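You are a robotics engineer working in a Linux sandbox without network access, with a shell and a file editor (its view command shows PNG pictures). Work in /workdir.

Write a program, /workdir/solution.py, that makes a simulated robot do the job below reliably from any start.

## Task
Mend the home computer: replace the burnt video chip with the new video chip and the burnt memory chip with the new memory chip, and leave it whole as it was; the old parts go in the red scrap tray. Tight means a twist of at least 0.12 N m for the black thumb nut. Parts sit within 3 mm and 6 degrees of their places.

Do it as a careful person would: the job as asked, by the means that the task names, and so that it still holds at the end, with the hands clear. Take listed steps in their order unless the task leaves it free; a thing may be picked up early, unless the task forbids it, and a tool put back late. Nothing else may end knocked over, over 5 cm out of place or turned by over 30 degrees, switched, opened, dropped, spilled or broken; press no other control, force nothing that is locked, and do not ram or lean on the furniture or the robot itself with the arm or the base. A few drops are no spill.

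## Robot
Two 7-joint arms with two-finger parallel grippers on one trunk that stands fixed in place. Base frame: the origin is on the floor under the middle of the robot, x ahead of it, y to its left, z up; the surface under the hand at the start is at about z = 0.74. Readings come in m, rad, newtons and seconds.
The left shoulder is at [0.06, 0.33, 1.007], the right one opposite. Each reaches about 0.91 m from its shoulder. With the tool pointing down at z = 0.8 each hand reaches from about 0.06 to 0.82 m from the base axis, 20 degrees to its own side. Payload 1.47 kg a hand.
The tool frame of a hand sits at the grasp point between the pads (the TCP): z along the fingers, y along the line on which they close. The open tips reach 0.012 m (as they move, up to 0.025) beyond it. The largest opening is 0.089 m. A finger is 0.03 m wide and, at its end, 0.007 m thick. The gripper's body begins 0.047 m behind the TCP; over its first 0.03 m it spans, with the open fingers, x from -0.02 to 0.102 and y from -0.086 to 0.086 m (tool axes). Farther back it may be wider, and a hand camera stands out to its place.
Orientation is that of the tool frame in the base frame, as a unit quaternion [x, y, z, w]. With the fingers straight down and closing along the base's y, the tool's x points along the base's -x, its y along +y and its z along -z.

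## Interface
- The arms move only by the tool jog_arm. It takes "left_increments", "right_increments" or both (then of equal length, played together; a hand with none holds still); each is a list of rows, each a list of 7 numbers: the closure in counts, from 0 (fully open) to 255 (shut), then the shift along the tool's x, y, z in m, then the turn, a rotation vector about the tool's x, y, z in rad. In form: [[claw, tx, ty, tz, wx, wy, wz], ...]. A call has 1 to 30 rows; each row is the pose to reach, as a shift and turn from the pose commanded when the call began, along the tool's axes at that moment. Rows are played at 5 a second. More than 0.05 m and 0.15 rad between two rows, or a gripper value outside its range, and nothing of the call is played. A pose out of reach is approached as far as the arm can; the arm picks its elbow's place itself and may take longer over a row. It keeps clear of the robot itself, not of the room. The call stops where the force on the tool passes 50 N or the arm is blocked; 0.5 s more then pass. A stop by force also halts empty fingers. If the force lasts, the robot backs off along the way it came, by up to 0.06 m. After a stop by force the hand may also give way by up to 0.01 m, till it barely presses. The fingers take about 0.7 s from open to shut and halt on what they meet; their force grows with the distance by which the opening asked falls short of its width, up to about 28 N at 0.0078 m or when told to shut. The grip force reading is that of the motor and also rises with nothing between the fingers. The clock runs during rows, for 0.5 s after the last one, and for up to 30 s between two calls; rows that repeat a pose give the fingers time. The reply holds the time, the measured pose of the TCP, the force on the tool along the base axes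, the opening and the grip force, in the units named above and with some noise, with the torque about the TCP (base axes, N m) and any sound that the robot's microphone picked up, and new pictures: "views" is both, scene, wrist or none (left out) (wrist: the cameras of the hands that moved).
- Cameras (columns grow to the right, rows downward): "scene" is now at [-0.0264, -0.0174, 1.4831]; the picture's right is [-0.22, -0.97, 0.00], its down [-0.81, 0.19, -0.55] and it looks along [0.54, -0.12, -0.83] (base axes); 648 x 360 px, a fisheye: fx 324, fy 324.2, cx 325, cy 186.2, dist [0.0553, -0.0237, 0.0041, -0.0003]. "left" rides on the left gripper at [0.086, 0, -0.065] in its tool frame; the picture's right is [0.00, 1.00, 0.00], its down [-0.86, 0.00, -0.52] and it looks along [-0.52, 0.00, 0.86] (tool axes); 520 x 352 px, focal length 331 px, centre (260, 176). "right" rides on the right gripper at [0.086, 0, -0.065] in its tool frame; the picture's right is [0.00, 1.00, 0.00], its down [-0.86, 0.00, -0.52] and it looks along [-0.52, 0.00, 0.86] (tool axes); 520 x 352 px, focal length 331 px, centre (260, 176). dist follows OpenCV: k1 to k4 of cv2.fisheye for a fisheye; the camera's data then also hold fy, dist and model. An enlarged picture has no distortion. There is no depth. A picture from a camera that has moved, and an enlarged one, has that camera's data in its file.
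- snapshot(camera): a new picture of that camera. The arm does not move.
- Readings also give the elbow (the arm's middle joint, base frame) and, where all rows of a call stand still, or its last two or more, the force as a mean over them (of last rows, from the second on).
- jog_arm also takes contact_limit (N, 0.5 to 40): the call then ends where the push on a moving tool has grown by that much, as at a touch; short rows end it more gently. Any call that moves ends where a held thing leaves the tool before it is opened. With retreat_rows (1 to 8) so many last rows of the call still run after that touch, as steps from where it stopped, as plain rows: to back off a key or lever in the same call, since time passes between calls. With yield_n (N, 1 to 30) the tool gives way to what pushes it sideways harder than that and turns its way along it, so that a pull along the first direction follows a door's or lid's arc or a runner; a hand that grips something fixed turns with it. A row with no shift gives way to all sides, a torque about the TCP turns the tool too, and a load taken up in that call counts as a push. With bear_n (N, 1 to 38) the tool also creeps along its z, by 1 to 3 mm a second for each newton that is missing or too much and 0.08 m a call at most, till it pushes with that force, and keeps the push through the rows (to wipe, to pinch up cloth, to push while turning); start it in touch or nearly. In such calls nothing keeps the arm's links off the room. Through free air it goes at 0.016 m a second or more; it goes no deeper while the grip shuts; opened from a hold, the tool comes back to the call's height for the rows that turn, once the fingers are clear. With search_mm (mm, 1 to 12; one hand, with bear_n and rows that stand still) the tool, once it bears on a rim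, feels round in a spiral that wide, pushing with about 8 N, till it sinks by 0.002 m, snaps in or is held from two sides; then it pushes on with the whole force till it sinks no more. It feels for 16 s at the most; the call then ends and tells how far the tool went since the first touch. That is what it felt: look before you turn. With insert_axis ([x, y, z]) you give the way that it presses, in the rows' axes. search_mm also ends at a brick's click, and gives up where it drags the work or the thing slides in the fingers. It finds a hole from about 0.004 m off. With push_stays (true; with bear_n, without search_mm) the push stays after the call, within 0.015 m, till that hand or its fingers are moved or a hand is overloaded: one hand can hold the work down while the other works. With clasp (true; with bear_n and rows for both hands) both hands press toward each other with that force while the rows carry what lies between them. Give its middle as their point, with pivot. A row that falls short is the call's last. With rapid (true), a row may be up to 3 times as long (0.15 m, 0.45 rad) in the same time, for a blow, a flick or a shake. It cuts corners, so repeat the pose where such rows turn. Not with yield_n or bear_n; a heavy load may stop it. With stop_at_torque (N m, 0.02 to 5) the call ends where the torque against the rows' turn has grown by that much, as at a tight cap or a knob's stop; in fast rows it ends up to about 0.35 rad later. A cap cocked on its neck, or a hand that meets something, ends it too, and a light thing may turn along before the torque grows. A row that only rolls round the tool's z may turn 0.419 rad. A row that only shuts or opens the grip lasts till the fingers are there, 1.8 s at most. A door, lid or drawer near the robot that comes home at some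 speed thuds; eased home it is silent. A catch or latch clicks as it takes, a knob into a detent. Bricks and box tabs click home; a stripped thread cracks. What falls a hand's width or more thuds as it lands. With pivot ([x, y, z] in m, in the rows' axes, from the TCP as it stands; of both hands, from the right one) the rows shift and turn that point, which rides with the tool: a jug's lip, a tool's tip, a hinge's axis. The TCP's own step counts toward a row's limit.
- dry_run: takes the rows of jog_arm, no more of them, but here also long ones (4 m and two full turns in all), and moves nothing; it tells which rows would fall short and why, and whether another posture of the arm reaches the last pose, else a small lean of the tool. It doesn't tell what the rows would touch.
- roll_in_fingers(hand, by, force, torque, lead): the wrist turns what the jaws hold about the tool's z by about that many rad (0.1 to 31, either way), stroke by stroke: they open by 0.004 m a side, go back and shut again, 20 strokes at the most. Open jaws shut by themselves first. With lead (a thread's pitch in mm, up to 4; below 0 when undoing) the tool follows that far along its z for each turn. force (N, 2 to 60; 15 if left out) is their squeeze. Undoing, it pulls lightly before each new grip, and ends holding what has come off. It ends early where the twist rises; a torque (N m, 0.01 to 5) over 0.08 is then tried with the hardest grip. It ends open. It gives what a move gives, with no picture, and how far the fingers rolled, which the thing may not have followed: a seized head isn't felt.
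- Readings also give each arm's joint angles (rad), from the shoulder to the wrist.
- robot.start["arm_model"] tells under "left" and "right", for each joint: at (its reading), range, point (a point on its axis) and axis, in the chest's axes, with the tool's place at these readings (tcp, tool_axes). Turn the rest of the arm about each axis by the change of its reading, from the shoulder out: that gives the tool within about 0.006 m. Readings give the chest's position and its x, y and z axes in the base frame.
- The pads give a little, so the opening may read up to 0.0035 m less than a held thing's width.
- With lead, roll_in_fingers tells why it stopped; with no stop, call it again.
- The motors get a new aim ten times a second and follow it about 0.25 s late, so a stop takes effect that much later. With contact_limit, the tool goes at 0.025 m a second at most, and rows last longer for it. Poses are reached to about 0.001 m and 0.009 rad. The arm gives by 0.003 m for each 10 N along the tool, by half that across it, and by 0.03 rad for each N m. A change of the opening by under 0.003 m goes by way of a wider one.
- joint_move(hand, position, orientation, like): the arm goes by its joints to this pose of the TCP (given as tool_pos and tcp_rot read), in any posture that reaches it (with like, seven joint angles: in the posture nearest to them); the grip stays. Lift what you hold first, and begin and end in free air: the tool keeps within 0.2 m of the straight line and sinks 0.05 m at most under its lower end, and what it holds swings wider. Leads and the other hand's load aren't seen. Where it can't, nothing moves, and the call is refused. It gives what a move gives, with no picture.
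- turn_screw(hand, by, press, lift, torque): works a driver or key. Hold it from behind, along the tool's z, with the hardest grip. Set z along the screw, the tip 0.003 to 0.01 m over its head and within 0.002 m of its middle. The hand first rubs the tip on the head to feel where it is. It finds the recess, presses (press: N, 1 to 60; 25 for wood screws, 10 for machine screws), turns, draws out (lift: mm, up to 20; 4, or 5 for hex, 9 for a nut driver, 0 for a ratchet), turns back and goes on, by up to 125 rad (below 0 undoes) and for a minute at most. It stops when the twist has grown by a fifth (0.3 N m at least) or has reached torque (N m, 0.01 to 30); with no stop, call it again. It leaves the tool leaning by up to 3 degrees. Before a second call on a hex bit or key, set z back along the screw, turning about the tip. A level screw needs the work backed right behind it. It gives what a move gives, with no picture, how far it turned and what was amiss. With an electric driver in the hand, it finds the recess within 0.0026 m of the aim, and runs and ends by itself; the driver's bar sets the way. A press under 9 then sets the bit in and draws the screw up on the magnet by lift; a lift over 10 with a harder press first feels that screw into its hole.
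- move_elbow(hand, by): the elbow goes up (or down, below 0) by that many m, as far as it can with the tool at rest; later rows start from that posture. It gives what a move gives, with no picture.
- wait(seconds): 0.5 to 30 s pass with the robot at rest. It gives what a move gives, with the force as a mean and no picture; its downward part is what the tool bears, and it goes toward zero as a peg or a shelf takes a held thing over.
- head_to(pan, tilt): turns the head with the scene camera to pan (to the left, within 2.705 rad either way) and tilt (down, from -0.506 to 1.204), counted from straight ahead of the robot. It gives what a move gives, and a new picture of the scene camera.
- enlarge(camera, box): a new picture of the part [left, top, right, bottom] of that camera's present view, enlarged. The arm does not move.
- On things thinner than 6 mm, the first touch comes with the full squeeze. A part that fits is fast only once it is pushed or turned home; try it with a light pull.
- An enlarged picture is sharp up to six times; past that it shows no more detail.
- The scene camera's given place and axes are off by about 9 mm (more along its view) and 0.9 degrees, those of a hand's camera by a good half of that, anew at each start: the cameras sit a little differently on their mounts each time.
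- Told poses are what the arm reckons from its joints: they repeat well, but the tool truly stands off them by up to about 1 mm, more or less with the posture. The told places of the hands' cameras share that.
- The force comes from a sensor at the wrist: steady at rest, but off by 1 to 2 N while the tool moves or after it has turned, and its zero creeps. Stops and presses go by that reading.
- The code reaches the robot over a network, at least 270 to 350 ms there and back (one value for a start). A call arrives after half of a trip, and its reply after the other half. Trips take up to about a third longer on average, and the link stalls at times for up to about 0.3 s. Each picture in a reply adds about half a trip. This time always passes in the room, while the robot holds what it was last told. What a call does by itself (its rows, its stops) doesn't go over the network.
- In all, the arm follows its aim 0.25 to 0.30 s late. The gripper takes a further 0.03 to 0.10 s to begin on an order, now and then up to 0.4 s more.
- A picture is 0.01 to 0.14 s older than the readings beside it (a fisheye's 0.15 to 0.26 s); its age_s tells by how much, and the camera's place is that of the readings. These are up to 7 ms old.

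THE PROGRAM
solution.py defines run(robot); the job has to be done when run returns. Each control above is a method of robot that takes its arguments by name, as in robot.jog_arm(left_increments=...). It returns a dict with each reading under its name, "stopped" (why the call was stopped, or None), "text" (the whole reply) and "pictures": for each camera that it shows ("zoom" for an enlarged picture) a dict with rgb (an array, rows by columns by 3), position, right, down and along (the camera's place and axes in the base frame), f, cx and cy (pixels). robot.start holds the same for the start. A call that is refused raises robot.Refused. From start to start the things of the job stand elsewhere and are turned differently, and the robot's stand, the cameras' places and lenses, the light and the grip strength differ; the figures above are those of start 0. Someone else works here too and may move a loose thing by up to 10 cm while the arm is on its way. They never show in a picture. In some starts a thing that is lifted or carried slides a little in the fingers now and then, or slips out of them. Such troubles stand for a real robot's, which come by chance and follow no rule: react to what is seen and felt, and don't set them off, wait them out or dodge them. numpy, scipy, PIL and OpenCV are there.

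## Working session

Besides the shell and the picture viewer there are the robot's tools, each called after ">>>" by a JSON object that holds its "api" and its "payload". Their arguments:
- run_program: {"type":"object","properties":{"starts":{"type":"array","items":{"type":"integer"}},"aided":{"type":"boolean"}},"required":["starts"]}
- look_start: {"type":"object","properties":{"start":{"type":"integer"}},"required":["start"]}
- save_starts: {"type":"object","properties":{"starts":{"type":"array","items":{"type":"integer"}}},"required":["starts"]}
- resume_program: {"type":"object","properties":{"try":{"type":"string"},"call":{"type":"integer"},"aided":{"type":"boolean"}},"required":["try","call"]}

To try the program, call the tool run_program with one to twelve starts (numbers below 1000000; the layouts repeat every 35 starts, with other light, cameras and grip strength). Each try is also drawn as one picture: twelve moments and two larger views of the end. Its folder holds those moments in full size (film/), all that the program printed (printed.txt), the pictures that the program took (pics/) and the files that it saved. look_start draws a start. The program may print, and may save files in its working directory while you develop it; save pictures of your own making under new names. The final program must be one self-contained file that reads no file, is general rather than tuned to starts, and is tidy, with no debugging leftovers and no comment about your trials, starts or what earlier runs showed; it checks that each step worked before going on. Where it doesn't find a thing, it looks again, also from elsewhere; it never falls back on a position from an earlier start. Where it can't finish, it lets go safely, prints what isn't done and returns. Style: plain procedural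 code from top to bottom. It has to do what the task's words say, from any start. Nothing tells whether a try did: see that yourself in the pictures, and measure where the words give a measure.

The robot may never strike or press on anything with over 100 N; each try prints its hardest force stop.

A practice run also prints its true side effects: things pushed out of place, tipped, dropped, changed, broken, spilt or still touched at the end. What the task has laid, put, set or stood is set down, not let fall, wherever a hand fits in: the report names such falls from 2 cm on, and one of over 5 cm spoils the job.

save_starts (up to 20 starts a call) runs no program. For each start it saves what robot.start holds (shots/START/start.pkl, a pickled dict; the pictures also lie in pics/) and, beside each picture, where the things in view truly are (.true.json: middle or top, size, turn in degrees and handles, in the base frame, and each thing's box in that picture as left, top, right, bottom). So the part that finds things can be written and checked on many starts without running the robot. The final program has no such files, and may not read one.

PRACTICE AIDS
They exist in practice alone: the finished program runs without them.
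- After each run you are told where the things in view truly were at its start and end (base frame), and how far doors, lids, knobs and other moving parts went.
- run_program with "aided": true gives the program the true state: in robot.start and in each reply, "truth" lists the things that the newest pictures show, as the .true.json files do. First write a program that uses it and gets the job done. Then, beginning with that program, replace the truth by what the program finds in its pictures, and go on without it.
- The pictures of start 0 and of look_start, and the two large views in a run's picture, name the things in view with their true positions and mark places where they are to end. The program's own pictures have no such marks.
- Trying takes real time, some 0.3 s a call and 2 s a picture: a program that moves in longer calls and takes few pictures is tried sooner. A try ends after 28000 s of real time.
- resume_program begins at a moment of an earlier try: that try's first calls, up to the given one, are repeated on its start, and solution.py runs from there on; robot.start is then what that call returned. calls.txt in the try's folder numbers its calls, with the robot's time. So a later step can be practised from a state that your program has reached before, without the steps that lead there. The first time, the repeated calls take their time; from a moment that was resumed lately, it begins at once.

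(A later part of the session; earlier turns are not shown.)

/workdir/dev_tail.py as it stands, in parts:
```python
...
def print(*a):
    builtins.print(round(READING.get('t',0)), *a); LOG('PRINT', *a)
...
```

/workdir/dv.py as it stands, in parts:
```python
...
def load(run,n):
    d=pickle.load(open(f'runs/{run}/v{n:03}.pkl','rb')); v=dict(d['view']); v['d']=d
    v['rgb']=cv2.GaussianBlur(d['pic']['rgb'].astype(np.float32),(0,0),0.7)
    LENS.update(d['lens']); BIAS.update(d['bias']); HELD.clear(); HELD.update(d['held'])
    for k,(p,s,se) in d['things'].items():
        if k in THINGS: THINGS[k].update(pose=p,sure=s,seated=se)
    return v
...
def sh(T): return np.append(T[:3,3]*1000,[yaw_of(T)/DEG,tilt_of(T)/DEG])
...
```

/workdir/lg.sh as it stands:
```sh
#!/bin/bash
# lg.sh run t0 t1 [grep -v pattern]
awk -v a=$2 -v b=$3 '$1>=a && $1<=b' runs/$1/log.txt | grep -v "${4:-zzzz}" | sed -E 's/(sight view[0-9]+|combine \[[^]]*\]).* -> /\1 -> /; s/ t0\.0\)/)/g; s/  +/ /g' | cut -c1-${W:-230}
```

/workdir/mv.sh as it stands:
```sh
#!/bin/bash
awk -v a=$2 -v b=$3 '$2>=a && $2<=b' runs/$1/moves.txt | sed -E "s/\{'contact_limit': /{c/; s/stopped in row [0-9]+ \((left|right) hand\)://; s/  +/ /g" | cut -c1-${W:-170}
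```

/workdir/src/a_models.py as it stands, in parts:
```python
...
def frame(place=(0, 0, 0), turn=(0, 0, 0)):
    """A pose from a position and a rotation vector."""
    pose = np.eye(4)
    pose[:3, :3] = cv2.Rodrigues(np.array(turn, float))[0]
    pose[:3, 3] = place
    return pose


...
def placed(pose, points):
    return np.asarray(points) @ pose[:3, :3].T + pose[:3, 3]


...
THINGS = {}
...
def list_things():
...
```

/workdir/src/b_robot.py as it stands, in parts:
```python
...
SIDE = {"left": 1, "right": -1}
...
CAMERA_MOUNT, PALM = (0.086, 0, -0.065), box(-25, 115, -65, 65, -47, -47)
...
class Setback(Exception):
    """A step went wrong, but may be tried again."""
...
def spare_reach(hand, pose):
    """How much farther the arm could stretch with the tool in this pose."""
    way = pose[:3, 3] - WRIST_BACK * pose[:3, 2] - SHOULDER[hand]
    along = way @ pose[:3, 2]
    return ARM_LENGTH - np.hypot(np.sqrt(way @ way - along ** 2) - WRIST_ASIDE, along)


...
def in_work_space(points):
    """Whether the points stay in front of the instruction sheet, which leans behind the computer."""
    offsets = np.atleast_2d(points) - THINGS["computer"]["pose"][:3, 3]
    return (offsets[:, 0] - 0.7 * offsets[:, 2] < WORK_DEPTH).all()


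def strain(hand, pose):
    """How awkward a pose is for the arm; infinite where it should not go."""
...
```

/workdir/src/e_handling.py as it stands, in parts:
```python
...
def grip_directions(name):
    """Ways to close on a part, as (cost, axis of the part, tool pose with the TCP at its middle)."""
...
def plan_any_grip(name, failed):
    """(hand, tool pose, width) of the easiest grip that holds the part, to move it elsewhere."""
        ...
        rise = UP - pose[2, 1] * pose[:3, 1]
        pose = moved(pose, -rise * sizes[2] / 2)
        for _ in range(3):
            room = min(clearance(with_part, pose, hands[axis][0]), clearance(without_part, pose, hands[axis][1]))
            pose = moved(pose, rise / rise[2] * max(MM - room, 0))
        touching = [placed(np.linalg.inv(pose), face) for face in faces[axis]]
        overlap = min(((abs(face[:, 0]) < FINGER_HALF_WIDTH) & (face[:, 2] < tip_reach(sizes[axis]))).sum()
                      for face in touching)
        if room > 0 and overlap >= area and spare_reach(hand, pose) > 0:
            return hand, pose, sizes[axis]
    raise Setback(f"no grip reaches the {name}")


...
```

```bash
cd /workdir && for r in 14 15 0; do echo == $r; for h in l r; do awk -v h=$h '$3==h' runs/013_start$r/moves.txt | awk 'NR<=3 || NR==12|| NR==14 || NR==40' | sed -E 's/F \[.*op [0-9.]+ [0-9.]+/ /' | cut -c1-130; done; done; python3 -c "
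import pickle,numpy as np
s=pickle.load(open('shots/0/start.pkl','rb'))
for k,v in s['arm_model']['right'].items(): print(k,v)"
```

```text
== 14
1 2.9 l 11 0  (300.0 520.1 1000.3 y-90.0 t-0.1)   j 0.2 -0.8 -0.6 2.5 -0.4 1.4 -1.8 
8 17.7 l 15 0  (613.7 -11.1 869.1 y-90.2 t-0.5)   j 0.7 0.7 -0.2 1.3 0.1 1.1 -1.1 
11 22.5 l 2 255  (617.1 69.9 836.9 y-89.9 t-0.4)   j 0.6 0.6 -0.2 1.5 0.1 1.0 -1.2 
51 99.5 l 2 255  (614.2 66.6 838.2 y-90.2 t-0.4)   j 2.8 -1.0 -2.0 1.5 -1.0 1.3 -0.6 
53 103.9 l 1 255  (614.7 66.2 837.1 y-89.8 t-0.1)   j 2.8 -1.0 -2.0 1.5 -1.0 1.3 -0.6 
108 253.4 l 14 255  (662.7 80.3 815.4 y107.0 t-0.5)   j 2.9 -1.2 -1.9 1.3 -1.1 1.3 2.7 
2 6.8 r 11 0  (300.7 -520.1 1000.3 y89.9 t-0.3)   j 0.5 -1.0 -0.8 2.4 -0.6 1.5 -1.6 
27 55.4 r 15 0  (616.6 15.8 871.4 y89.9 t-0.2)   j 0.9 0.8 -0.5 1.3 0.4 1.2 -1.2 
30 61.2 r 2 255  (614.9 -32.1 837.3 y90.0 t-0.1)   j 0.9 0.8 -0.6 1.5 0.4 1.1 -1.3 
71 139.0 r 1 255 {'contact_limit': 4} (613.8 -33.0 807.3 y90.0 t-0.4)   j 2.9 -1.1 -1.9 1.4 -1.1 1.3 -0.5 stopped in row 1 (right 
73 142.6 r 4 0  (579.0 50.3 839.2 y119.9 t-0.3)   j 3.1 -1.2 -1.8 1.3 -1.1 1.4 -0.9 
== 15
1 3.0 l 11 0  (298.9 519.9 1000.3 y-89.7 t-0.2)   j 0.6 -1.1 -0.8 2.4 -0.7 1.6 -1.5 
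27 58.7 l 14 0  (667.1 69.4 870.1 y-89.6 t-0.3)   j 0.9 0.9 -0.8 1.2 0.6 1.3 -1.5 
30 63.6 l 2 255  (670.3 124.1 837.1 y-90.0 t-0.2)   j 0.8 0.9 -0.8 1.3 0.6 1.2 -1.6 
49 115.7 l 1 169  (714.2 130.8 830.7 y-90.0 t-0.2)   j 0.7 1.0 -0.8 1.1 0.7 1.3 -1.6 
51 119.4 l 1 169  (713.4 130.6 810.6 y-90.3 t0.0)   j 0.7 1.1 -0.7 1.1 0.7 1.2 -1.6 
77 202.5 l 1 168  (622.0 246.1 798.1 y-90.1 t-0.2)   j 0.9 0.8 -0.9 1.8 0.7 0.9 -1.9 
2 6.2 r 11 0  (299.5 -520.9 999.9 y90.0 t-0.4)   j -0.1 -0.7 -0.4 2.5 -0.3 1.3 -2.0 
8 17.6 r 16 0  (641.6 62.8 871.3 y89.9 t-0.3)   j 0.5 1.0 0.2 0.8 -0.1 1.4 -0.9 
11 22.3 r 2 255  (667.6 16.8 837.1 y90.0 t-0.3)   j 0.4 1.0 0.2 0.9 -0.1 1.2 -1.0 
== 0
1 3.0 l 11 0  (300.4 520.1 1000.0 y-89.8 t-0.1)   j 0.2 -0.8 -0.6 2.5 -0.4 1.4 -1.8 
27 57.1 l 15 0  (665.5 18.9 869.8 y-89.9 t-0.2)   j 0.6 0.9 -0.2 1.0 0.2 1.2 -1.2 
30 61.7 l 2 255  (660.7 67.5 837.7 y-90.2 t0.0)   j 0.6 0.8 -0.2 1.3 0.2 1.1 -1.3 
49 116.6 l 1 169  (713.6 80.8 830.5 y-89.8 t-0.2)   j 0.5 1.0 -0.2 0.9 0.2 1.2 -1.3 
51 119.7 l 1 255  (712.9 80.9 811.3 y-89.8 t-0.2)   j 0.5 1.0 -0.2 0.9 0.2 1.2 -1.3 
110 296.9 l 6 0  (544.9 188.7 910.3 y-90.2 t-0.3)   j 0.6 0.2 -0.3 2.0 0.1 1.0 -1.3 
2 6.1 r 11 0  (299.6 -520.3 999.6 y90.0 t-0.3)   j 0.5 -1.0 -0.8 2.4 -0.6 1.5 -1.6 
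8 17.6 r 15 0  (666.8 10.5 870.4 y90.1 t0.0)   j 0.8 1.0 -0.6 0.9 0.5 1.4 -1.2 
11 22.5 r 2 255  (663.4 -26.6 837.5 y90.2 t-0.1)   j 0.8 1.0 -0.6 1.1 0.5 1.2 -1.3 
79 211.9 r 8 0  (683.1 -42.3 856.2 y29.8 t-0.2)   j 0.9 1.1 -0.9 1.0 0.8 1.4 -0.4 
85 225.8 r 3 0  (711.8 -63.8 817.0 y90.2 t-0.1)   j 0.7 1.2 -0.8 0.9 0.7 1.3 -1.4 
168 445.0 r 9 0  (771.0 -281.5 826.7 y89.9 t-0.1)   j 0.3 1.2 -0.8 0.7 0.8 1.4 -1.7 
at [1.42332, -0.51156, -0.81332, 2.02092, -0.36547, 1.49313, -2.43421]
range [[-3.05433, 3.05433], [-2.02458, 2.05949], [-3.05433, 3.05433], [-0.05236, 3.15905], [-3.05433, 3.05433], [-1.65806, 3.10669], [-3.05433, 3.05433]]
point [[0.06, -0.33, 0.0], [0.06, -0.33, 0.0], [0.0389, -0.4719, 0.2555], [0.0813, -0.4464, 0.2731], [0.363, -0.2418, 0.3191], [0.363, -0.2418, 0.3191], [0.4208, -0.1924, 0.2222]]
axis [[0.0, 0.0, 1.0], [-0.9891, 0.1469, 0.0], [-0.0719, -0.4842, 0.872], [-0.5865, 0.7277, 0.3557], [0.7577, 0.6481, -0.0766], [-0.6501, 0.7599, -0.0007], [0.0012, 0.0001, -1.0]]
slides [False, False, False, False, False, False, False]
tcp [0.421, -0.1924, 0.0724]
tool_axes [[-1.0, -0.0003, -0.0012], [-0.0003, 1.0, 0.0001], [0.0012, 0.0001, -1.0]]
```

```bash
cd /workdir && export W=200; ./lg.sh 013_start19 470 489 "sight\|combine"; ./lg.sh 013_start2 485 546 "sight\|combine"; ./mv.sh 013_start2 505 535 | cut -c1-120; cat >> dv.py <<'E'
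def state(run,call=None):
    fs=sorted(glob.glob(f'runs/{run}/s*.pkl')); f=fs[-1] if call is None else f'runs/{run}/s{call:04}.pkl'
    d=pickle.load(open(f,'rb')); list_things()
    for k,t in d.pop('THINGS').items(): THINGS[k].update({a:t[a] for a in ('pose','sure','seated') if a in t})
    for k,x in d.items(): globals()[k].clear(); globals()[k].update(x)
E
cat > tmp/q.py <<'E'
exec(open('dv.py').read())
import collections
for r in ('19','20','2'):
    state('013_start'+r); n='new video chip'; c=collections.Counter()
    for cost,axis,tool in grip_directions(n):
        for h in SIDE:
            p=tool@frame((0,0,-0.024)); c[axis,h,spare_reach(h,p)>0,bool(in_work_space(placed(p,PALM))),strain(h,p)<9]+=1
    print(r,{k:v for k,v in c.items() if k[2]})
E
python3 tmp/q.py | sed 's/np.True_/1/g;s/np.False_/0/g'
```

```text
 474.9 examine new video chip (849.6 -6.2 740.0 y95.0) False -> (858.5 -4.1 740.0 y95.5) T[[859 -6 745] y95.0 t0 z[0.74, 0.749]] 
 483.6 examine chip pad (788.6 -43.2 740.0 y-90.0) -> (789.7 -43.0 740.0 y-89.9) T[[790 -45 744] y-90.0 t0 z[0.74, 0.748]] 
 488.3 examine new video chip (858.5 -4.1 740.0 y95.5) True -> (858.6 -4.3 740.0 y95.5) T[[859 -6 745] y95.0 t0 z[0.74, 0.749]] 
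 488.3 plan_proper_grip new video chip -> None 
 488.3 PRINT Setback: no grip reaches the new video chip
 488.3 >>> fit new video chip call 231 real 719
 490.4 examine new video chip (827.9 103.3 740.0 y-120.0) False -> (835.4 99.8 742.9 y-119.7 t22.3) T[[834 99 748] y-119.0 t24 z[0.74, 0.757]] 
 500.2 examine chip pad (820.3 44.9 740.0 y-90.0) -> (824.1 42.4 740.0 y-90.8) T[[825 42 744] y-91.0 t0 z[0.74, 0.748]] 
 504.8 examine new video chip (835.4 99.8 742.9 y-119.7 t22.3) True -> (835.2 100.0 742.8 y-119.6 t22.3) T[[834 99 748] y-119.0 t24 z[0.74, 0.757]] 
 504.8 plan_proper_grip new video chip -> None 
 504.8 plan_any_grip new video chip [..] -> [left (821.6 99.7 771.6 y-119.1 t-22.3) 0.0160] 
 513.5 PRINT Setback: the fingers missed the new video chip
 513.5 >>> fit new video chip call 234 real 722
 522.7 examine new video chip (835.2 100.0 742.8 y-119.6 t22.3) True -> (838.5 98.2 743.1 y-122.4 t30.7) T[[837 98 748] y-122.0 t32 z[0.74, 0.756]] 
 522.7 plan_proper_grip new video chip -> None 
 522.7 plan_any_grip new video chip [(7.7 0.0 30.9 y0.0 t-1.5)] -> [left (824.0 99.2 771.6 y57.1 t-22.7) 0.0160] 
 533.4 PRINT Setback: the fingers missed the new video chip
 533.4 >>> fit new video chip call 246 real 767
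 545.3 examine new video chip (838.5 98.2 743.1 y-122.4 t30.7) True -> (846.0 95.9 742.8 y-131.4 t30.3) T[[844 95 748] y-131.0 t32 z[0.74, 0.756]] 
 545.3 PRINT Setback: no grip reaches the new video chip
 545.3 >>> fit new video chip call 253 real 779
230 507.8 l 5 180 (821.9 99.9 800.5 y-118.9 t-22.7) F [0.1, -0.4, -0.7] Mz 0.02 op 0.026 0.0 j 0.3 1.2 -0.1 0.9 0.2 0.8 
231 508.9 l 1 180 (821.8 100.2 793.8 y-118.9 t-22.7) F [0.1, 0.0, -0.1] Mz 0.0 op 0.026 0.1 j 0.3 1.2 -0.1 0.8 0.2 0.7 -
232 510.5 l 1 180 {c5} (821.8 100.4 773.9 y-118.9 t-22.7) F [0.3, -0.2, -0.3] Mz 0.01 op 0.026 0.1 j 0.3 1.2 -0.1 0.8 0.
233 512.0 l 1 255 (822.3 100.6 775.8 y-118.9 t-22.9) F [0.1, 0.3, 2.6] Mz 0.0 op 0.0 22.3 j 0.3 1.2 -0.1 0.8 0.2 0.7 -1.
234 513.5 l 1 180 (821.1 100.5 773.7 y-118.8 t-22.4) F [0.2, 0.1, 0.1] Mz -0.01 op 0.026 0.0 j 0.3 1.2 -0.1 0.8 0.2 0.7 
235 514.7 l 1 180 (821.9 100.6 800.7 y-118.8 t-22.6) F [0.0, 0.0, 0.4] Mz 0.0 op 0.026 0.0 j 0.3 1.2 -0.1 0.8 0.2 0.8 -1
236 516.7 l 5 0 (817.8 101.8 807.7 y-90.7 t-18.4) F [0.1, -0.3, -0.1] Mz 0.01 op 0.0888 0.1 j 0.4 1.2 -0.2 0.7 0.2 0.9 -
239 521.4 l 9 0 (790.5 97.7 811.8 y-30.3 t-11.8) F [0.0, -0.2, 0.2] Mz 0.01 op 0.0888 0.0 j 0.4 1.2 -0.3 0.7 0.3 1.1 -0.
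242 527.0 l 12 180 (824.5 100.1 801.3 y57.0 t-23.1) F [0.7, -0.1, -0.1] Mz -0.02 op 0.0264 0.1 j 0.5 1.2 -0.5 0.8 0.7 0.
243 528.0 l 1 180 (824.4 100.0 793.7 y57.0 t-23.1) F [0.5, 0.0, 0.2] Mz -0.03 op 0.0264 0.1 j 0.5 1.2 -0.5 0.8 0.7 0.8 1
244 529.9 l 1 180 {c5} (824.6 100.2 773.6 y57.0 t-23.0) F [-0.2, 0.0, -0.1] Mz 0.01 op 0.0264 0.1 j 0.4 1.3 -0.4 0.8 0.7
245 531.9 l 1 255 (824.4 99.7 774.7 y57.0 t-23.1) F [0.0, 0.1, 0.1] Mz 0.0 op 0.0 22.4 j 0.4 1.3 -0.4 0.8 0.7 0.8 1.0 
246 533.4 l 1 180 (824.3 99.7 774.5 y57.0 t-23.1) F [-0.4, -0.7, -0.2] Mz 0.05 op 0.026 0.0 j 0.4 1.3 -0.4 0.8 0.7 0.8 1
247 534.5 l 1 180 (823.7 101.1 799.2 y57.0 t-22.9) F [-0.4, 0.1, -0.6] Mz 0.03 op 0.026 0.1 j 0.5 1.2 -0.5 0.8 0.7 0.9 1
19 {(0, 'right', 1, True, 1): 55, (0, 'left', 1, True, 1): 35}
20 {(0, 'left', 1, True, 1): 76, (1, 'left', 1, True, False): 12, (1, 'left', 1, True, 1): 81}
2 {(0, 'left', 1, True, 1): 94, (0, 'left', 1, True, False): 21, (1, 'left', 1, False, False): 11, (1, 'left', 1, True, 1): 223}
```

```bash
cd /workdir && cat > tmp/q.py <<'E'
exec(open('dv.py').read())
import inspect
src=open('src/e_handling.py').read(); import re
f=re.search(r'def plan_any_grip.*?raise Setback[^\n]*\n',src,re.S).group(0)
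f=f.replace("        if room > 0 and overlap","        if area==55: OUT.append((round(cost,2),hand,axis,sh(pose).round(),round(room*1000,1),overlap,round(spare_reach(hand,pose)*1000)))\n        if room > 0 and overlap"); exec(f)
for r in ('19','20','2'):
    state('013_start'+r); n='new video chip'; OUT=[]; print(sh(THINGS[n]['pose']),sh(THINGS['chip pad']['pose']))
    try: print(plan_any_grip(n,[]))
    except Setback: pass
    for o in OUT[:4]+sorted(OUT,key=lambda o:-o[5])[:4]: print(*o)
E
python3 tmp/q.py; cat tab.py | head -30
```

```text
[858.56  -4.32 740.    95.52   0.  ] [789.74 -42.96 739.99 -89.86   0.  ]
0.85 right 0 [837.  -6. 768.   6. 138.] 1.0 0 11
0.85 right 0 [833.  -7. 768.   6. 144.] 1.0 0 3
0.96 right 0 [836.  -7. 767.   6. 132.] 1.0 0 20
0.96 right 0 [842.  -6. 768.   6. 138.] 1.0 15 6
1.27 right 0 [838.  -6. 765.   6. 120.] 1.0 25 26
1.38 left 0 [838.  -6. 765.   6. 120.] 1.0 25 13
1.17 right 0 [839.  -6. 766.   6. 126.] 1.0 17 22
1.28 left 0 [839.  -6. 766.   6. 126.] 1.0 17 8
[850.16 154.35 740.   -53.16   0.  ] [789.96 155.05 739.99 -90.04   0.  ]
0.53 left 1 [838. 171. 778. -53. 150.] 1.0 0 9
0.64 left 1 [837. 172. 778. -53. 144.] 1.0 0 21
0.64 left 1 [842. 166. 778. -53. 150.] 1.0 0 5
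0.64 left 1 [834. 175. 778. -53. 150.] 1.0 0 13
1.13 left 1 [843. 171. 775. -46. 137.] 1.2 1 9
1.16 left 1 [837. 172. 774. -53. 120.] 1.0 1 47
1.16 left 1 [832. 178. 774. -53. 120.] 1.0 1 52
1.28 left 1 [843. 167. 777. -39. 149.] 1.0 1 0
[ 846.15   95.59  743.01 -131.43   30.34] [824.14  42.39 739.99 -90.76   0.  ]
0.52 left 0 [831. 109. 772. -42. 156.] 1.0 0 4
0.62 left 0 [829. 110. 771. -42. 150.] 1.0 0 21
0.63 left 0 [826. 113. 768. -42. 156.] 1.0 0 9
0.63 left 1 [828. 111. 784.  48. 150.] 12.2 0 23
0.89 left 1 [828.  95. 773.  50. 157.] 1.0 16 6
0.93 left 1 [ 828.   95.  773. -130.  157.] 1.0 16 6
0.99 left 1 [830.  98. 775.  55. 152.] 1.0 6 19
1.35 left 1 [829.  91. 775.  56. 147.] 2.2 6 3
import json,glob,pickle
for i in range(40):
    d={}
    for f in glob.glob(f'shots/{i}/pics/*.true.json'):
        for t in json.load(open(f))['things']:
            d[(t['name'],tuple(t.get('centre',t.get('top'))))]=t
    s=pickle.load(open(f'shots/{i}/start.pkl','rb'))
    out=[]
    for n in ['tin shield','new video chip','new memory chip','scrap']:
        for (a,c),t in d.items():
            if a==n: out.append(f"{n[:5] if n[:3]!='new' else n[4:7]} {c[0]:.3f} {c[1]:6.3f} {c[2]:.3f} y{t['yaw']:5.0f} t{t.get('tilt',0):3}")
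    print(f'{i:2}',' | '.join(out), s['chest position'][2], sorted(set(a for a,c in d)-{'tin shield','new video chip','new memory chip','scrap','sound chip','system chip','black thumb nut','control panel','panel rest'}))
```

```bash
cd /workdir && wc -l src/*.py && cat build.sh && cat src/a_models.py
```

```text
  254 src/a_models.py
  254 src/b_robot.py
  301 src/c_vision.py
  252 src/d_finding.py
  412 src/e_handling.py
 1473 total
#!/bin/bash
# build.sh [final | extra dev file]
cd /workdir
cat src/*.py > tmp/core.py
if [ "$1" = final ]; then cp tmp/core.py solution.py; else cat tmp/core.py dev_tail.py $1 > solution.py; fi
python3 -c "import ast;ast.parse(open('solution.py').read())" && wc -l solution.py
"""Mend the home computer: swap its burnt video and memory chips and close it again.

Poses are 4 x 4 matrices. A part's frame lies in the middle of its foot, with x along
its long side and z up. The computer's frame lies on the bench, under the middle of
its shield. Shapes are written in mm; everything else is in m, rad and N.
"""
import itertools

import cv2
import numpy as np
from scipy.spatial.transform import Rotation

MM = 0.001
DEG = np.pi / 180
UP = np.array([0.0, 0.0, 1.0])


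# ---------------------------------------------------------------- geometry

def first(entry):
    return entry[0]


def frame(place=(0, 0, 0), turn=(0, 0, 0)):
    """A pose from a position and a rotation vector."""
    pose = np.eye(4)
    pose[:3, :3] = cv2.Rodrigues(np.array(turn, float))[0]
    pose[:3, 3] = place
    return pose


def turn_of(pose):
    return Rotation.from_matrix(pose[:3, :3]).as_rotvec()


def between(pose, other):
    """The other pose, seen from pose."""
    return np.linalg.inv(pose) @ other


def placed(pose, points):
    return np.asarray(points) @ pose[:3, :3].T + pose[:3, 3]


def moved(pose, shift=(0, 0, 0), turn=(0, 0, 0)):
    """The pose shifted along, and turned in place about, the base axes."""
    result = frame(turn=turn) @ pose
    result[:3, 3] = pose[:3, 3] + shift
    return result


def at_height(pose, z):
    return moved(pose, UP * (z - pose[2, 3]))


def yaw_of(pose):
    return np.arctan2(pose[1, 0], pose[0, 0])


def tilt_of(pose):
    return np.arccos(np.clip(pose[2, 2], -1, 1))


def apart(pose, other):
    """The level distance between two poses."""
    return np.linalg.norm(pose[:2, 3] - other[:2, 3])


def wrapped(angle):
    return (angle + np.pi) % (2 * np.pi) - np.pi


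def pointing(place, yaw, lean=(0, 0, 0)):
    """A tool pose with the fingers down and the camera toward yaw, then leaned over."""
    return frame(place, lean) @ frame(turn=UP * yaw) @ frame(turn=(np.pi, 0, 0))


def yaw_and_lean(pose):
    """The yaw and the lean from which pointing() makes this tool pose."""
    axis = np.array([pose[1, 2], -pose[0, 2], 0])
    lean = axis * np.arccos(np.clip(-pose[2, 2], -1, 1)) / (np.linalg.norm(axis) + 1e-12)
    return yaw_of(frame(turn=-lean) @ pose), lean


def angle_between(pose, other):
    return np.arccos(np.clip(((pose[:3, :3] * other[:3, :3]).sum() - 1) / 2, -1, 1))


def close_to(pose, other, distance, angle):
    return np.linalg.norm((pose - other)[:3, 3]) < distance and angle_between(pose, other) < angle


def box(x0, x1, y0, y1, z0, z1):
    return np.array(list(itertools.product((x0, x1), (y0, y1), {z0, z1}))) * MM


def disc(x, y, radius, z0, z1):
    angles = np.arange(24) * np.pi / 12
    return np.array([(x + radius * np.cos(a), y + radius * np.sin(a), z)
                     for a in angles for z in {z0, z1}]) * MM


def lattice(corners, spacing):
    """Points that fill the box round the corners."""
    sides = [np.linspace(low, high, int(np.ceil((high - low) / spacing)) + 1)
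             for low, high in zip(corners.min(axis=0), corners.max(axis=0))]
    return np.stack(np.meshgrid(*sides), axis=-1).reshape(-1, 3)


# ---------------------------------------------------------------- the things of the job
# A shape is (corners of a convex solid, colour, tint). The tint is the mix of red, green
# and blue in which its outline stands out; without one the outline is not measured.
# Shapes are listed from the bottom up.

BACKGROUND, BLACK, WHITE, TIN = (110, 110, 110), (42, 42, 43), (205, 205, 200), (160, 160, 158)
YELLOW, SKY, LIME, PINK = (150, 128, 36), (72, 122, 162), (85, 150, 90), (190, 115, 140)
GREEN, BLUE, RED, BROWN = (30, 85, 50), (52, 82, 135), (122, 36, 32), (78, 54, 36)
LIGHT, DARK, ANY_TINT = (0.3, 0.5, 0.2), (-0.3, -0.5, -0.2), (0.0, 0.0, 0.0)
REDDER, BLUER, UNBLUE = (1.0, -1.0, 0.0), (0.0, -1.0, 1.0), (0.0, 0.0, -1.0)
STUDS = {"far left nut": (-62, 48), "far right nut": (62, 48), "near nut": (62, -48)}
VIDEO_SOCKET, MEMORY_SOCKET = (-4, 36), (-6, -35)
OTHER_CHIPS = ((114, -38, 36, PINK), (114, -2, 36, LIME), (-4, 1, 51, WHITE))  # x, y, length, label
SHIELD_TOP, TRAY_FLOOR = 43, 4
TUMBLES = [(0, 0, 0), (0, 24, 0), (0, -24, 0)] + [(angle, 0, 0) for angle in (29, -29, 180, 90, -90)]
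THINGS = {}


def shifted(shapes, x, y, z):
    return [(points + np.array([x, y, z]) * MM, colour, tint) for points, colour, tint in shapes]


def corners_of(shapes):
    return np.vstack([points for points, _, _ in shapes])


def span_of(shapes):
    return np.linalg.norm(np.ptp(corners_of(shapes), axis=0))


def middle_of(shapes, pose):
    return placed(pose, (corners_of(shapes).min(axis=0) + corners_of(shapes).max(axis=0)) / 2)


def chip_shapes(length, colour, burnt=False):
    half = length / 2
    shapes = [(box(0.5 - half, half - 0.5, -8, 8, 0, 5), None, None),
              (box(-half, half, -7, 7, 4, 9), BLACK, None),
              (box(-0.29 * length, 0.395 * length, -5.1, 5.1, 9, 9), colour, LIGHT),
              (disc(3.6 - half, 0, 2.95, 9, 9), WHITE, LIGHT)]
    if burnt:
        for size, shade in ((7, BROWN), (5, (48, 41, 36))):
            blotch = disc(0, 0, size, 9, 9) * [length / 28, 1, 1]
            shapes.append((blotch + [0.08 * length * MM, 0, 0], shade, None))
    return shapes


def shield_shapes():
    shapes = [(box(-74, 74, -60, 60, 0, 31), None, None)]
    shapes += [(box(-52, 50, y - 16, y + 16, 31, 31), TIN, None) for y in (-28, 28)]
    for x, y in itertools.product(range(-44, 41, 7), (-28, 28)):
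        shapes.append((box(x, x + 2.5, y - 10, y + 10, 31, 31), (80, 80, 78), DARK))
    shapes += [(disc(x, y, 3.5, 31, 31), (80, 80, 78), DARK) for x, y in STUDS.values()]
    return shapes + [(box(-20, 20, -2, 2, 31, 49), None, None)]


def nut_shapes():
    return [(disc(0, 0, 6.4, 0, 5), (24, 24, 25), ANY_TINT),
            (disc(0, 0, 10, 5, 16), (24, 24, 25), ANY_TINT),
            (disc(0, 0, 10, 16, 16), (36, 35, 37), ANY_TINT),
            (disc(0, 0, 2.75, 16, 16), (8, 8, 8), DARK)]


def sink_shapes():
    fins = [(box(-19, 19, y - 0.95, y + 0.95, 18, 18), (125, 48, 38), (1.0, -0.5, 0.0))
            for y in range(-10, 11, 5)]
    return [(box(-19, 19, -11, 11, 4, 18), (58, 20, 16), None)] + fins


def clock_shapes():
    return [(box(-45, 45, -15, 15, 5, 6.6), BLUE, BLUER),
            (box(-37.5, -30.5, -10, 10, 6.6, 9.4), BLACK, UNBLUE),
            (box(-26.5, -19.5, -10, 10, 6.6, 9.4), BLACK, UNBLUE),
            (disc(30, 0, 6, 9.6, 9.6), (170, 170, 175), (1.0, 0.0, 0.0)),
            (box(-10, 14, -12, 12, 6.6, 15), BLACK, UNBLUE)]


def tray_shapes():
    rim = np.vstack([disc(x, y, 8, 22, 22) for x in (-53.8, 53.8) for y in (-36.3, 36.3)])
    return [(np.vstack([rim, rim * [1, 1, 0]]), RED, REDDER),
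            (box(-57, 57, -39, 39, TRAY_FLOOR, TRAY_FLOOR), RED, None)]


def computer_shapes():
    return ([(box(-82, 152, -76, 76, 0, 18), (160, 170, 155), None),
             (box(-78, 148, -72, 72, 12, 12), GREEN, None),
             (box(112, 144, 26, 68, 12, 30), TIN, None)]
            + [shape for x, y, length, colour in OTHER_CHIPS
               for shape in shifted(chip_shapes(length, colour), x, y, 13)]
            + [(disc(x, y, 4, 12, 55), (80, 85, 30), None) for x, y in STUDS.values()])


def shut_computer_shapes():
    nuts = [shape for x, y in STUDS.values() for shape in shifted(nut_shapes(), x, y, SHIELD_TOP)]
    return computer_shapes() + shifted(shield_shapes(), 0, 0, 12) + nuts


def add_thing(name, shapes):
    """Enter a thing; its pose is None till it is seen, and is sure once it is measured."""
    points = corners_of(shapes) / MM
    (x0, y0, _), (x1, y1, top) = points.min(axis=0), points.max(axis=0)
    THINGS[name] = {"shapes": shapes, "bounds": box(x0, x1, y0, y1, 0, top), "top": top * MM,
                    "radius": np.linalg.norm(points[:, :2], axis=1).max() * MM,
                    "tilts": (), "rivals": (), "pose": None, "sure": False}


def add_part(name, shapes, hold, tips, seat, entry):
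    """Enter a part of the computer.

    hold is the box that the fingers take, with their tips that many mm above the foot.
    seat is its place in the computer; entry is how far above that it starts to go in.
    """
    add_thing(name, shapes)
    THINGS[name].update(hold=box(*hold), tips=tips * MM, seat=frame(np.array(seat) * MM),
                        entry=entry * MM, seated=False)


def list_things():
    THINGS.clear()
    add_thing("computer", computer_shapes())
    add_thing("scrap tray", tray_shapes())
    add_thing("chip pad", [(box(-35.5, 35.5, -37.5, 37.5, 0, 8), PINK, REDDER)])
    for name, stud in STUDS.items():
        add_part(name, nut_shapes(), (-10, 10, -10, 10, 5, 16), 3, (*stud, SHIELD_TOP), 11.6)
        THINGS[name]["tilts"] = [(angle, 0, 0) for angle in (0, 180, 90, 54)]
    add_part("shield", shield_shapes(), (-20, 20, -2, 2, 31, 49), 34.5, (0, 0, 12), 13)
    add_part("heat sink", sink_shapes(), (-19, 19, -11, 11, 4, 18), 7, (*VIDEO_SOCKET, 18), 4.8)
    add_part("clock board", clock_shapes(), (-10, 14, -12, 12, 6.6, 15), 8, (*MEMORY_SOCKET, 21), 4.8)
    THINGS["shield"]["tilts"] = [(0, 0, 0), (15, 0, 0), (-15, 0, 0), (0, 15, 0), (0, -15, 0)]
    THINGS["heat sink"]["tilts"] = TUMBLES + [(0, 90, 0)]
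    THINGS["clock board"]["tilts"] = TUMBLES
    for kind, length, colour, socket in (("video", 51, YELLOW, VIDEO_SOCKET),
                                         ("memory", 36, SKY, MEMORY_SOCKET)):
        for state in ("burnt", "new"):
            add_part(f"{state} {kind} chip", chip_shapes(length, colour, state == "burnt"),
                     (-length / 2, length / 2, -8, 8, 2, 9), 5.2, (*socket, 13), 4.5)
            rivals = [chip_shapes(length, other) for other in (WHITE, LIME, PINK)]
            rivals.append(chip_shapes(length, colour, state != "burnt"))
            THINGS[f"{state} {kind} chip"].update(tilts=TUMBLES, rivals=rivals)


def seat_of(name):
    return THINGS["computer"]["pose"] @ THINGS[name]["seat"]
```

```bash
cd /workdir && cat src/b_robot.py
```

```text
# ---------------------------------------------------------------- the robot and the room round it

SIDE = {"left": 1, "right": -1}
BENCH_Z = 0.74
ARM_LENGTH, WRIST_BACK, WRIST_ASIDE, WRIST_RANGE = 0.645, 0.247, 0.076, 2.8
FULL_OPENING, FINGER_HALF_WIDTH = 0.0889, 0.015
CAMERA_MOUNT, PALM = (0.086, 0, -0.065), box(-25, 115, -65, 65, -47, -47)
WORK_DEPTH, WORK_RADIUS = 0.26, 0.36
MAP_MIDDLE, MAP_REACH, MAP_CELL = np.array([0.6, 0, BENCH_Z]), 0.7, 2 * MM

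READING = {}   # the newest readings
SOUNDS = []    # what the microphone has picked up
SHOULDER = {}  # per hand
AIM = {}       # per hand: the commanded pose
OPENING = {}   # per hand: the commanded opening
BIAS = {}      # per camera or hand: the shift that makes their told places agree
HELD = {}      # hand, name and grip (the pose in the tool frame) of the part being carried
PLAIN = {}     # "bench": a map of where the bench is bare


class Setback(Exception):
    """A step went wrong, but may be tried again."""


def note(reply):
    READING.update(reply)
    SOUNDS.extend(line for line in reply["text"].splitlines() if line.startswith("heard"))
    return reply


def tool_of(hand):
    """The measured pose of the tool."""
    turn = Rotation.from_quat(READING[hand + "_tcp_rot"]).as_rotvec()
    return frame(READING[hand + "_tool_pos"] + BIAS[hand], turn)


def wrist_of(hand):
    """The angle of the last joint, counted so that it grows with the tool's yaw."""
    return SIDE[hand] * READING[hand + "_joint angles"][6]


def usual_yaw(hand):
    """The yaw that has the hand's camera on its inner side."""
    return -SIDE[hand] * np.pi / 2


def bearing(hand, pose):
    return np.arctan2(pose[1, 3] - SHOULDER[hand][1], pose[0, 3] - SHOULDER[hand][0])


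def tip_reach(opening):
    """How far the fingertips stand out beyond the TCP."""
    return np.sqrt(0.055 ** 2 - (opening / 2 - 0.009) ** 2) - 0.030


def finger_blocks(opening):
    tip, half = tip_reach(opening) / MM, opening / 2 / MM
    return [box(-wide, wide, side * half, side * (half + thick), -47, tip - back)
            for side in (-1, 1) for wide, thick, back in ((15, 7, 0), (15, 13, 17), (16, 22, 42))]


def hand_points(opening):
    blocks = finger_blocks(opening) + [box(-20, 102, -86, 86, -55, -47), box(-45, 115, -50, 50, -85, -77)]
    return np.vstack([lattice(block, 8 * MM) for block in blocks])


def spare_reach(hand, pose):
    """How much farther the arm could stretch with the tool in this pose."""
    way = pose[:3, 3] - WRIST_BACK * pose[:3, 2] - SHOULDER[hand]
    along = way @ pose[:3, 2]
    return ARM_LENGTH - np.hypot(np.sqrt(way @ way - along ** 2) - WRIST_ASIDE, along)


def in_reach(hand, pose):
    """The pose, leaned about the fingertips by as little as the arm needs to get there."""
    tips = placed(pose, UP * tip_reach(0))
    axis = np.array([np.sin(bearing(hand, pose)), -np.cos(bearing(hand, pose)), 0])
    step = frame(tips, axis * 0.5 * DEG) @ frame(-tips)
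    while spare_reach(hand, pose) < 0 and pose[2, 2] < -0.4:
        pose = step @ pose
    return pose


def in_work_space(points):
    """Whether the points stay in front of the instruction sheet, which leans behind the computer."""
    offsets = np.atleast_2d(points) - THINGS["computer"]["pose"][:3, 3]
    return (offsets[:, 0] - 0.7 * offsets[:, 2] < WORK_DEPTH).all()


def strain(hand, pose):
    """How awkward a pose is for the arm; infinite where it should not go."""
    yaw, lean = yaw_and_lean(pose)
    wrist = abs(wrapped(yaw - bearing(hand, pose) + 0.3 * SIDE[hand]))
    if wrist > 2.65 or spare_reach(hand, pose) < 0 or not in_work_space(placed(pose, PALM)):
        return np.inf
    return np.linalg.norm(lean) + 0.05 * wrist ** 2 + 0.1 * at_rest(hand)


def rest_pose(hand):
    return pointing((0.30, 0.52 * SIDE[hand], 1.0), usual_yaw(hand))


def at_rest(hand):
    return apart(AIM[hand], rest_pose(hand)) < 0.02


def hand_for(pose):
    """The hand that is best placed to work at this pose."""
    if HELD:
        return HELD["hand"]
    return max(SIDE, key=lambda hand: min(spare_reach(hand, pointing(pose[:3, 3], 0)), 0.02)
               - 0.03 * at_rest(hand) + 0.01 * SIDE[hand] * pose[1, 3])


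def cells(points):
    """The columns and rows of the maps at which these points lie."""
    last = 2 * round(MAP_REACH / MAP_CELL)
    return np.clip(np.round((points[:, :2] - MAP_MIDDLE[:2]) / MAP_CELL) + last // 2, 0, last).astype(np.int32)


def height_map(margin, without=None):
    """How high the known things stand over the bench, each grown sideways by margin."""
    heights = np.full((2 * round(MAP_REACH / MAP_CELL) + 1,) * 2, BENCH_Z, np.float32)
    for name, thing in THINGS.items():
        if thing["pose"] is not None and name not in (without, HELD.get("name")):
            layer = np.zeros_like(heights)
            for points, _, _ in thing["shapes"]:
                corners = placed(thing["pose"], points)
                cv2.fillConvexPoly(layer, cv2.convexHull(cells(corners)), corners[:, 2].max())
            heights = np.maximum(heights, layer)
    size = 2 * round(margin / MAP_CELL) + 1
    return cv2.dilate(heights, cv2.getStructuringElement(cv2.MORPH_ELLIPSE, (size, size)))


def clearance(heights, pose, points):
    """How far the points, fixed to this pose, could sink before they touch anything."""
    points = placed(pose, points)
    columns, rows = cells(points).T
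    return (points[:, 2] - heights[rows, columns]).min()


# ---------------------------------------------------------------- moving

def jog(robot, hand, rows, **options):
    """Play rows of (opening, shift, turn) and keep track of the commanded pose."""
    before = tool_of(hand)
    table = [[round(255 * max(1 - opening / FULL_OPENING, 0)), *map(float, shift), *map(float, turn)]
             for opening, shift, turn in rows]
    reply = note(robot.jog_arm(**{hand + "_increments": table}, **options))
    OPENING[hand], shift, turn = rows[-1]
    straight = np.linalg.norm(turn) < DEG and np.linalg.norm(shift) > 2 * MM
    if straight and "row's line" in reply["text"]:
        way = AIM[hand][:3, :3] @ shift / np.linalg.norm(shift)
        AIM[hand] = moved(AIM[hand], way * (way @ (tool_of(hand) - AIM[hand])[:3, 3]))
    elif reply["stopped"] or "out of reach" in reply["text"]:
        AIM[hand] = tool_of(hand)
    else:
        AIM[hand] = AIM[hand] @ frame(shift, turn)
        AIM[hand] = frame(AIM[hand][:3, 3], turn_of(AIM[hand]))
    if HELD.get("hand") == hand:
        check_hold(robot, reply, before)
    return reply


def check_hold(robot, reply, before):
    """Notice a part that has slipped out since the tool was at before, and keep in mind where."""
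    hand, name = HELD["hand"], HELD["name"]
    if "left the tool" in reply["text"]:
        note(robot.wait(seconds=1.0))
    if READING[hand + "_opening"] < 1.5 * MM:
        last = moved(before, (tool_of(hand) - before)[:3, 3] / 2) @ HELD["grip"]
        fall = clearance(height_map(0), last, np.zeros((1, 3)))
        THINGS[name].update(pose=frame(last[:3, 3] - UP * fall, UP * yaw_of(last)), sure=False, seated=False)
        HELD.clear()
        set_opening(robot, hand, 5 * MM)
        raise Setback(f"the {name} slipped out of the fingers")


def set_opening(robot, hand, opening):
    jog(robot, hand, [(opening, (0, 0, 0), (0, 0, 0))])


def path(hand, goal, stride):
    """Poses on the straight way to goal, turning the way that the last joint allows."""
    start = AIM[hand]
    (yaw, lean), (goal_yaw, goal_lean) = yaw_and_lean(start), yaw_and_lean(goal)
    turn = wrapped(goal_yaw - yaw)
    wrist = wrist_of(hand) + turn - bearing(hand, goal) + bearing(hand, start)
    turn += wrapped(wrist) - wrist
    shift, tip = goal[:3, 3] - start[:3, 3], goal_lean - lean
    count = int(max(np.linalg.norm(shift) / stride, (abs(turn) + np.linalg.norm(tip)) / 0.145)) + 1
    return [pointing(start[:3, 3] + share * shift, yaw + share * turn, lean + share * tip)
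            for share in np.arange(1, count + 1) / count]


def glide(robot, hand, goal, opening=None, **options):
    """Move straight to goal. Tells whether a touch, asked for by contact_limit, ended it."""
    opening = OPENING[hand] if opening is None else opening
    for _ in range(5):
        steps = [between(AIM[hand], pose) for pose in path(hand, goal, 0.025 if HELD else 0.045)]
        reply = jog(robot, hand, [(opening, step[:3, 3], turn_of(step)) for step in steps[:20]], **options)
        if reply["stopped"] and "left the tool" not in reply["text"]:
            if options:
                return True
            raise Setback(f"the {hand} arm was stopped: {reply['stopped']}")
        if len(steps) <= 20 and not reply["stopped"] and close_to(tool_of(hand), goal, 0.01, 5 * DEG):
            return False
    raise Setback(f"the {hand} arm did not get to its goal")


def settle(robot, hand, goal):
    """Take out what is left of the error after a move to goal."""
    tips = UP * tip_reach(0)
    for _ in range(3):
        now = tool_of(hand)
        if np.linalg.norm(placed(now, tips) - placed(goal, tips)) < 0.4 * MM and angle_between(now, goal) < 0.4 * DEG:
            break
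        AIM[hand] = now
        glide(robot, hand, goal)
    AIM[hand] = goal


def travel(robot, hand, goal, opening=None):
    """Go up, across and down to goal, clear of all known things and of the other hand."""
    for other in SIDE:
        if other != hand and apart(goal, rest_pose(hand)) > 0.02:
            rest(robot, other)
    points = hand_points(READING[hand + "_opening"])
    if opening is not None:
        points = np.vstack([points, hand_points(opening)])
    if HELD.get("hand") == hand:
        points = np.vstack([points, placed(HELD["grip"], lattice(THINGS[HELD["name"]]["bounds"], 8 * MM))])
    heights = np.maximum(height_map(12 * MM), BENCH_Z + 15 * MM)
    start, goal = AIM[hand], in_reach(hand, goal)
    level = 12 * MM + max(pose[2, 3] - clearance(heights, pose, points)
                          for pose in [start] + path(hand, goal, 0.01))
    if level > start[2, 3] + 2 * MM:
        glide(robot, hand, in_reach(hand, at_height(start, level)))
    if level > goal[2, 3] + 2 * MM:
        glide(robot, hand, in_reach(hand, at_height(goal, level)), opening)
    glide(robot, hand, goal, opening)


def rest(robot, hand):
    """Take an empty hand out of the way."""
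    if not at_rest(hand):
        travel(robot, hand, rest_pose(hand))


def feel_down(robot, hand, depth, force):
    """Lower the tool by depth at the most; tells whether it met that force."""
    return glide(robot, hand, moved(AIM[hand], -UP * depth), contact_limit=force)
```

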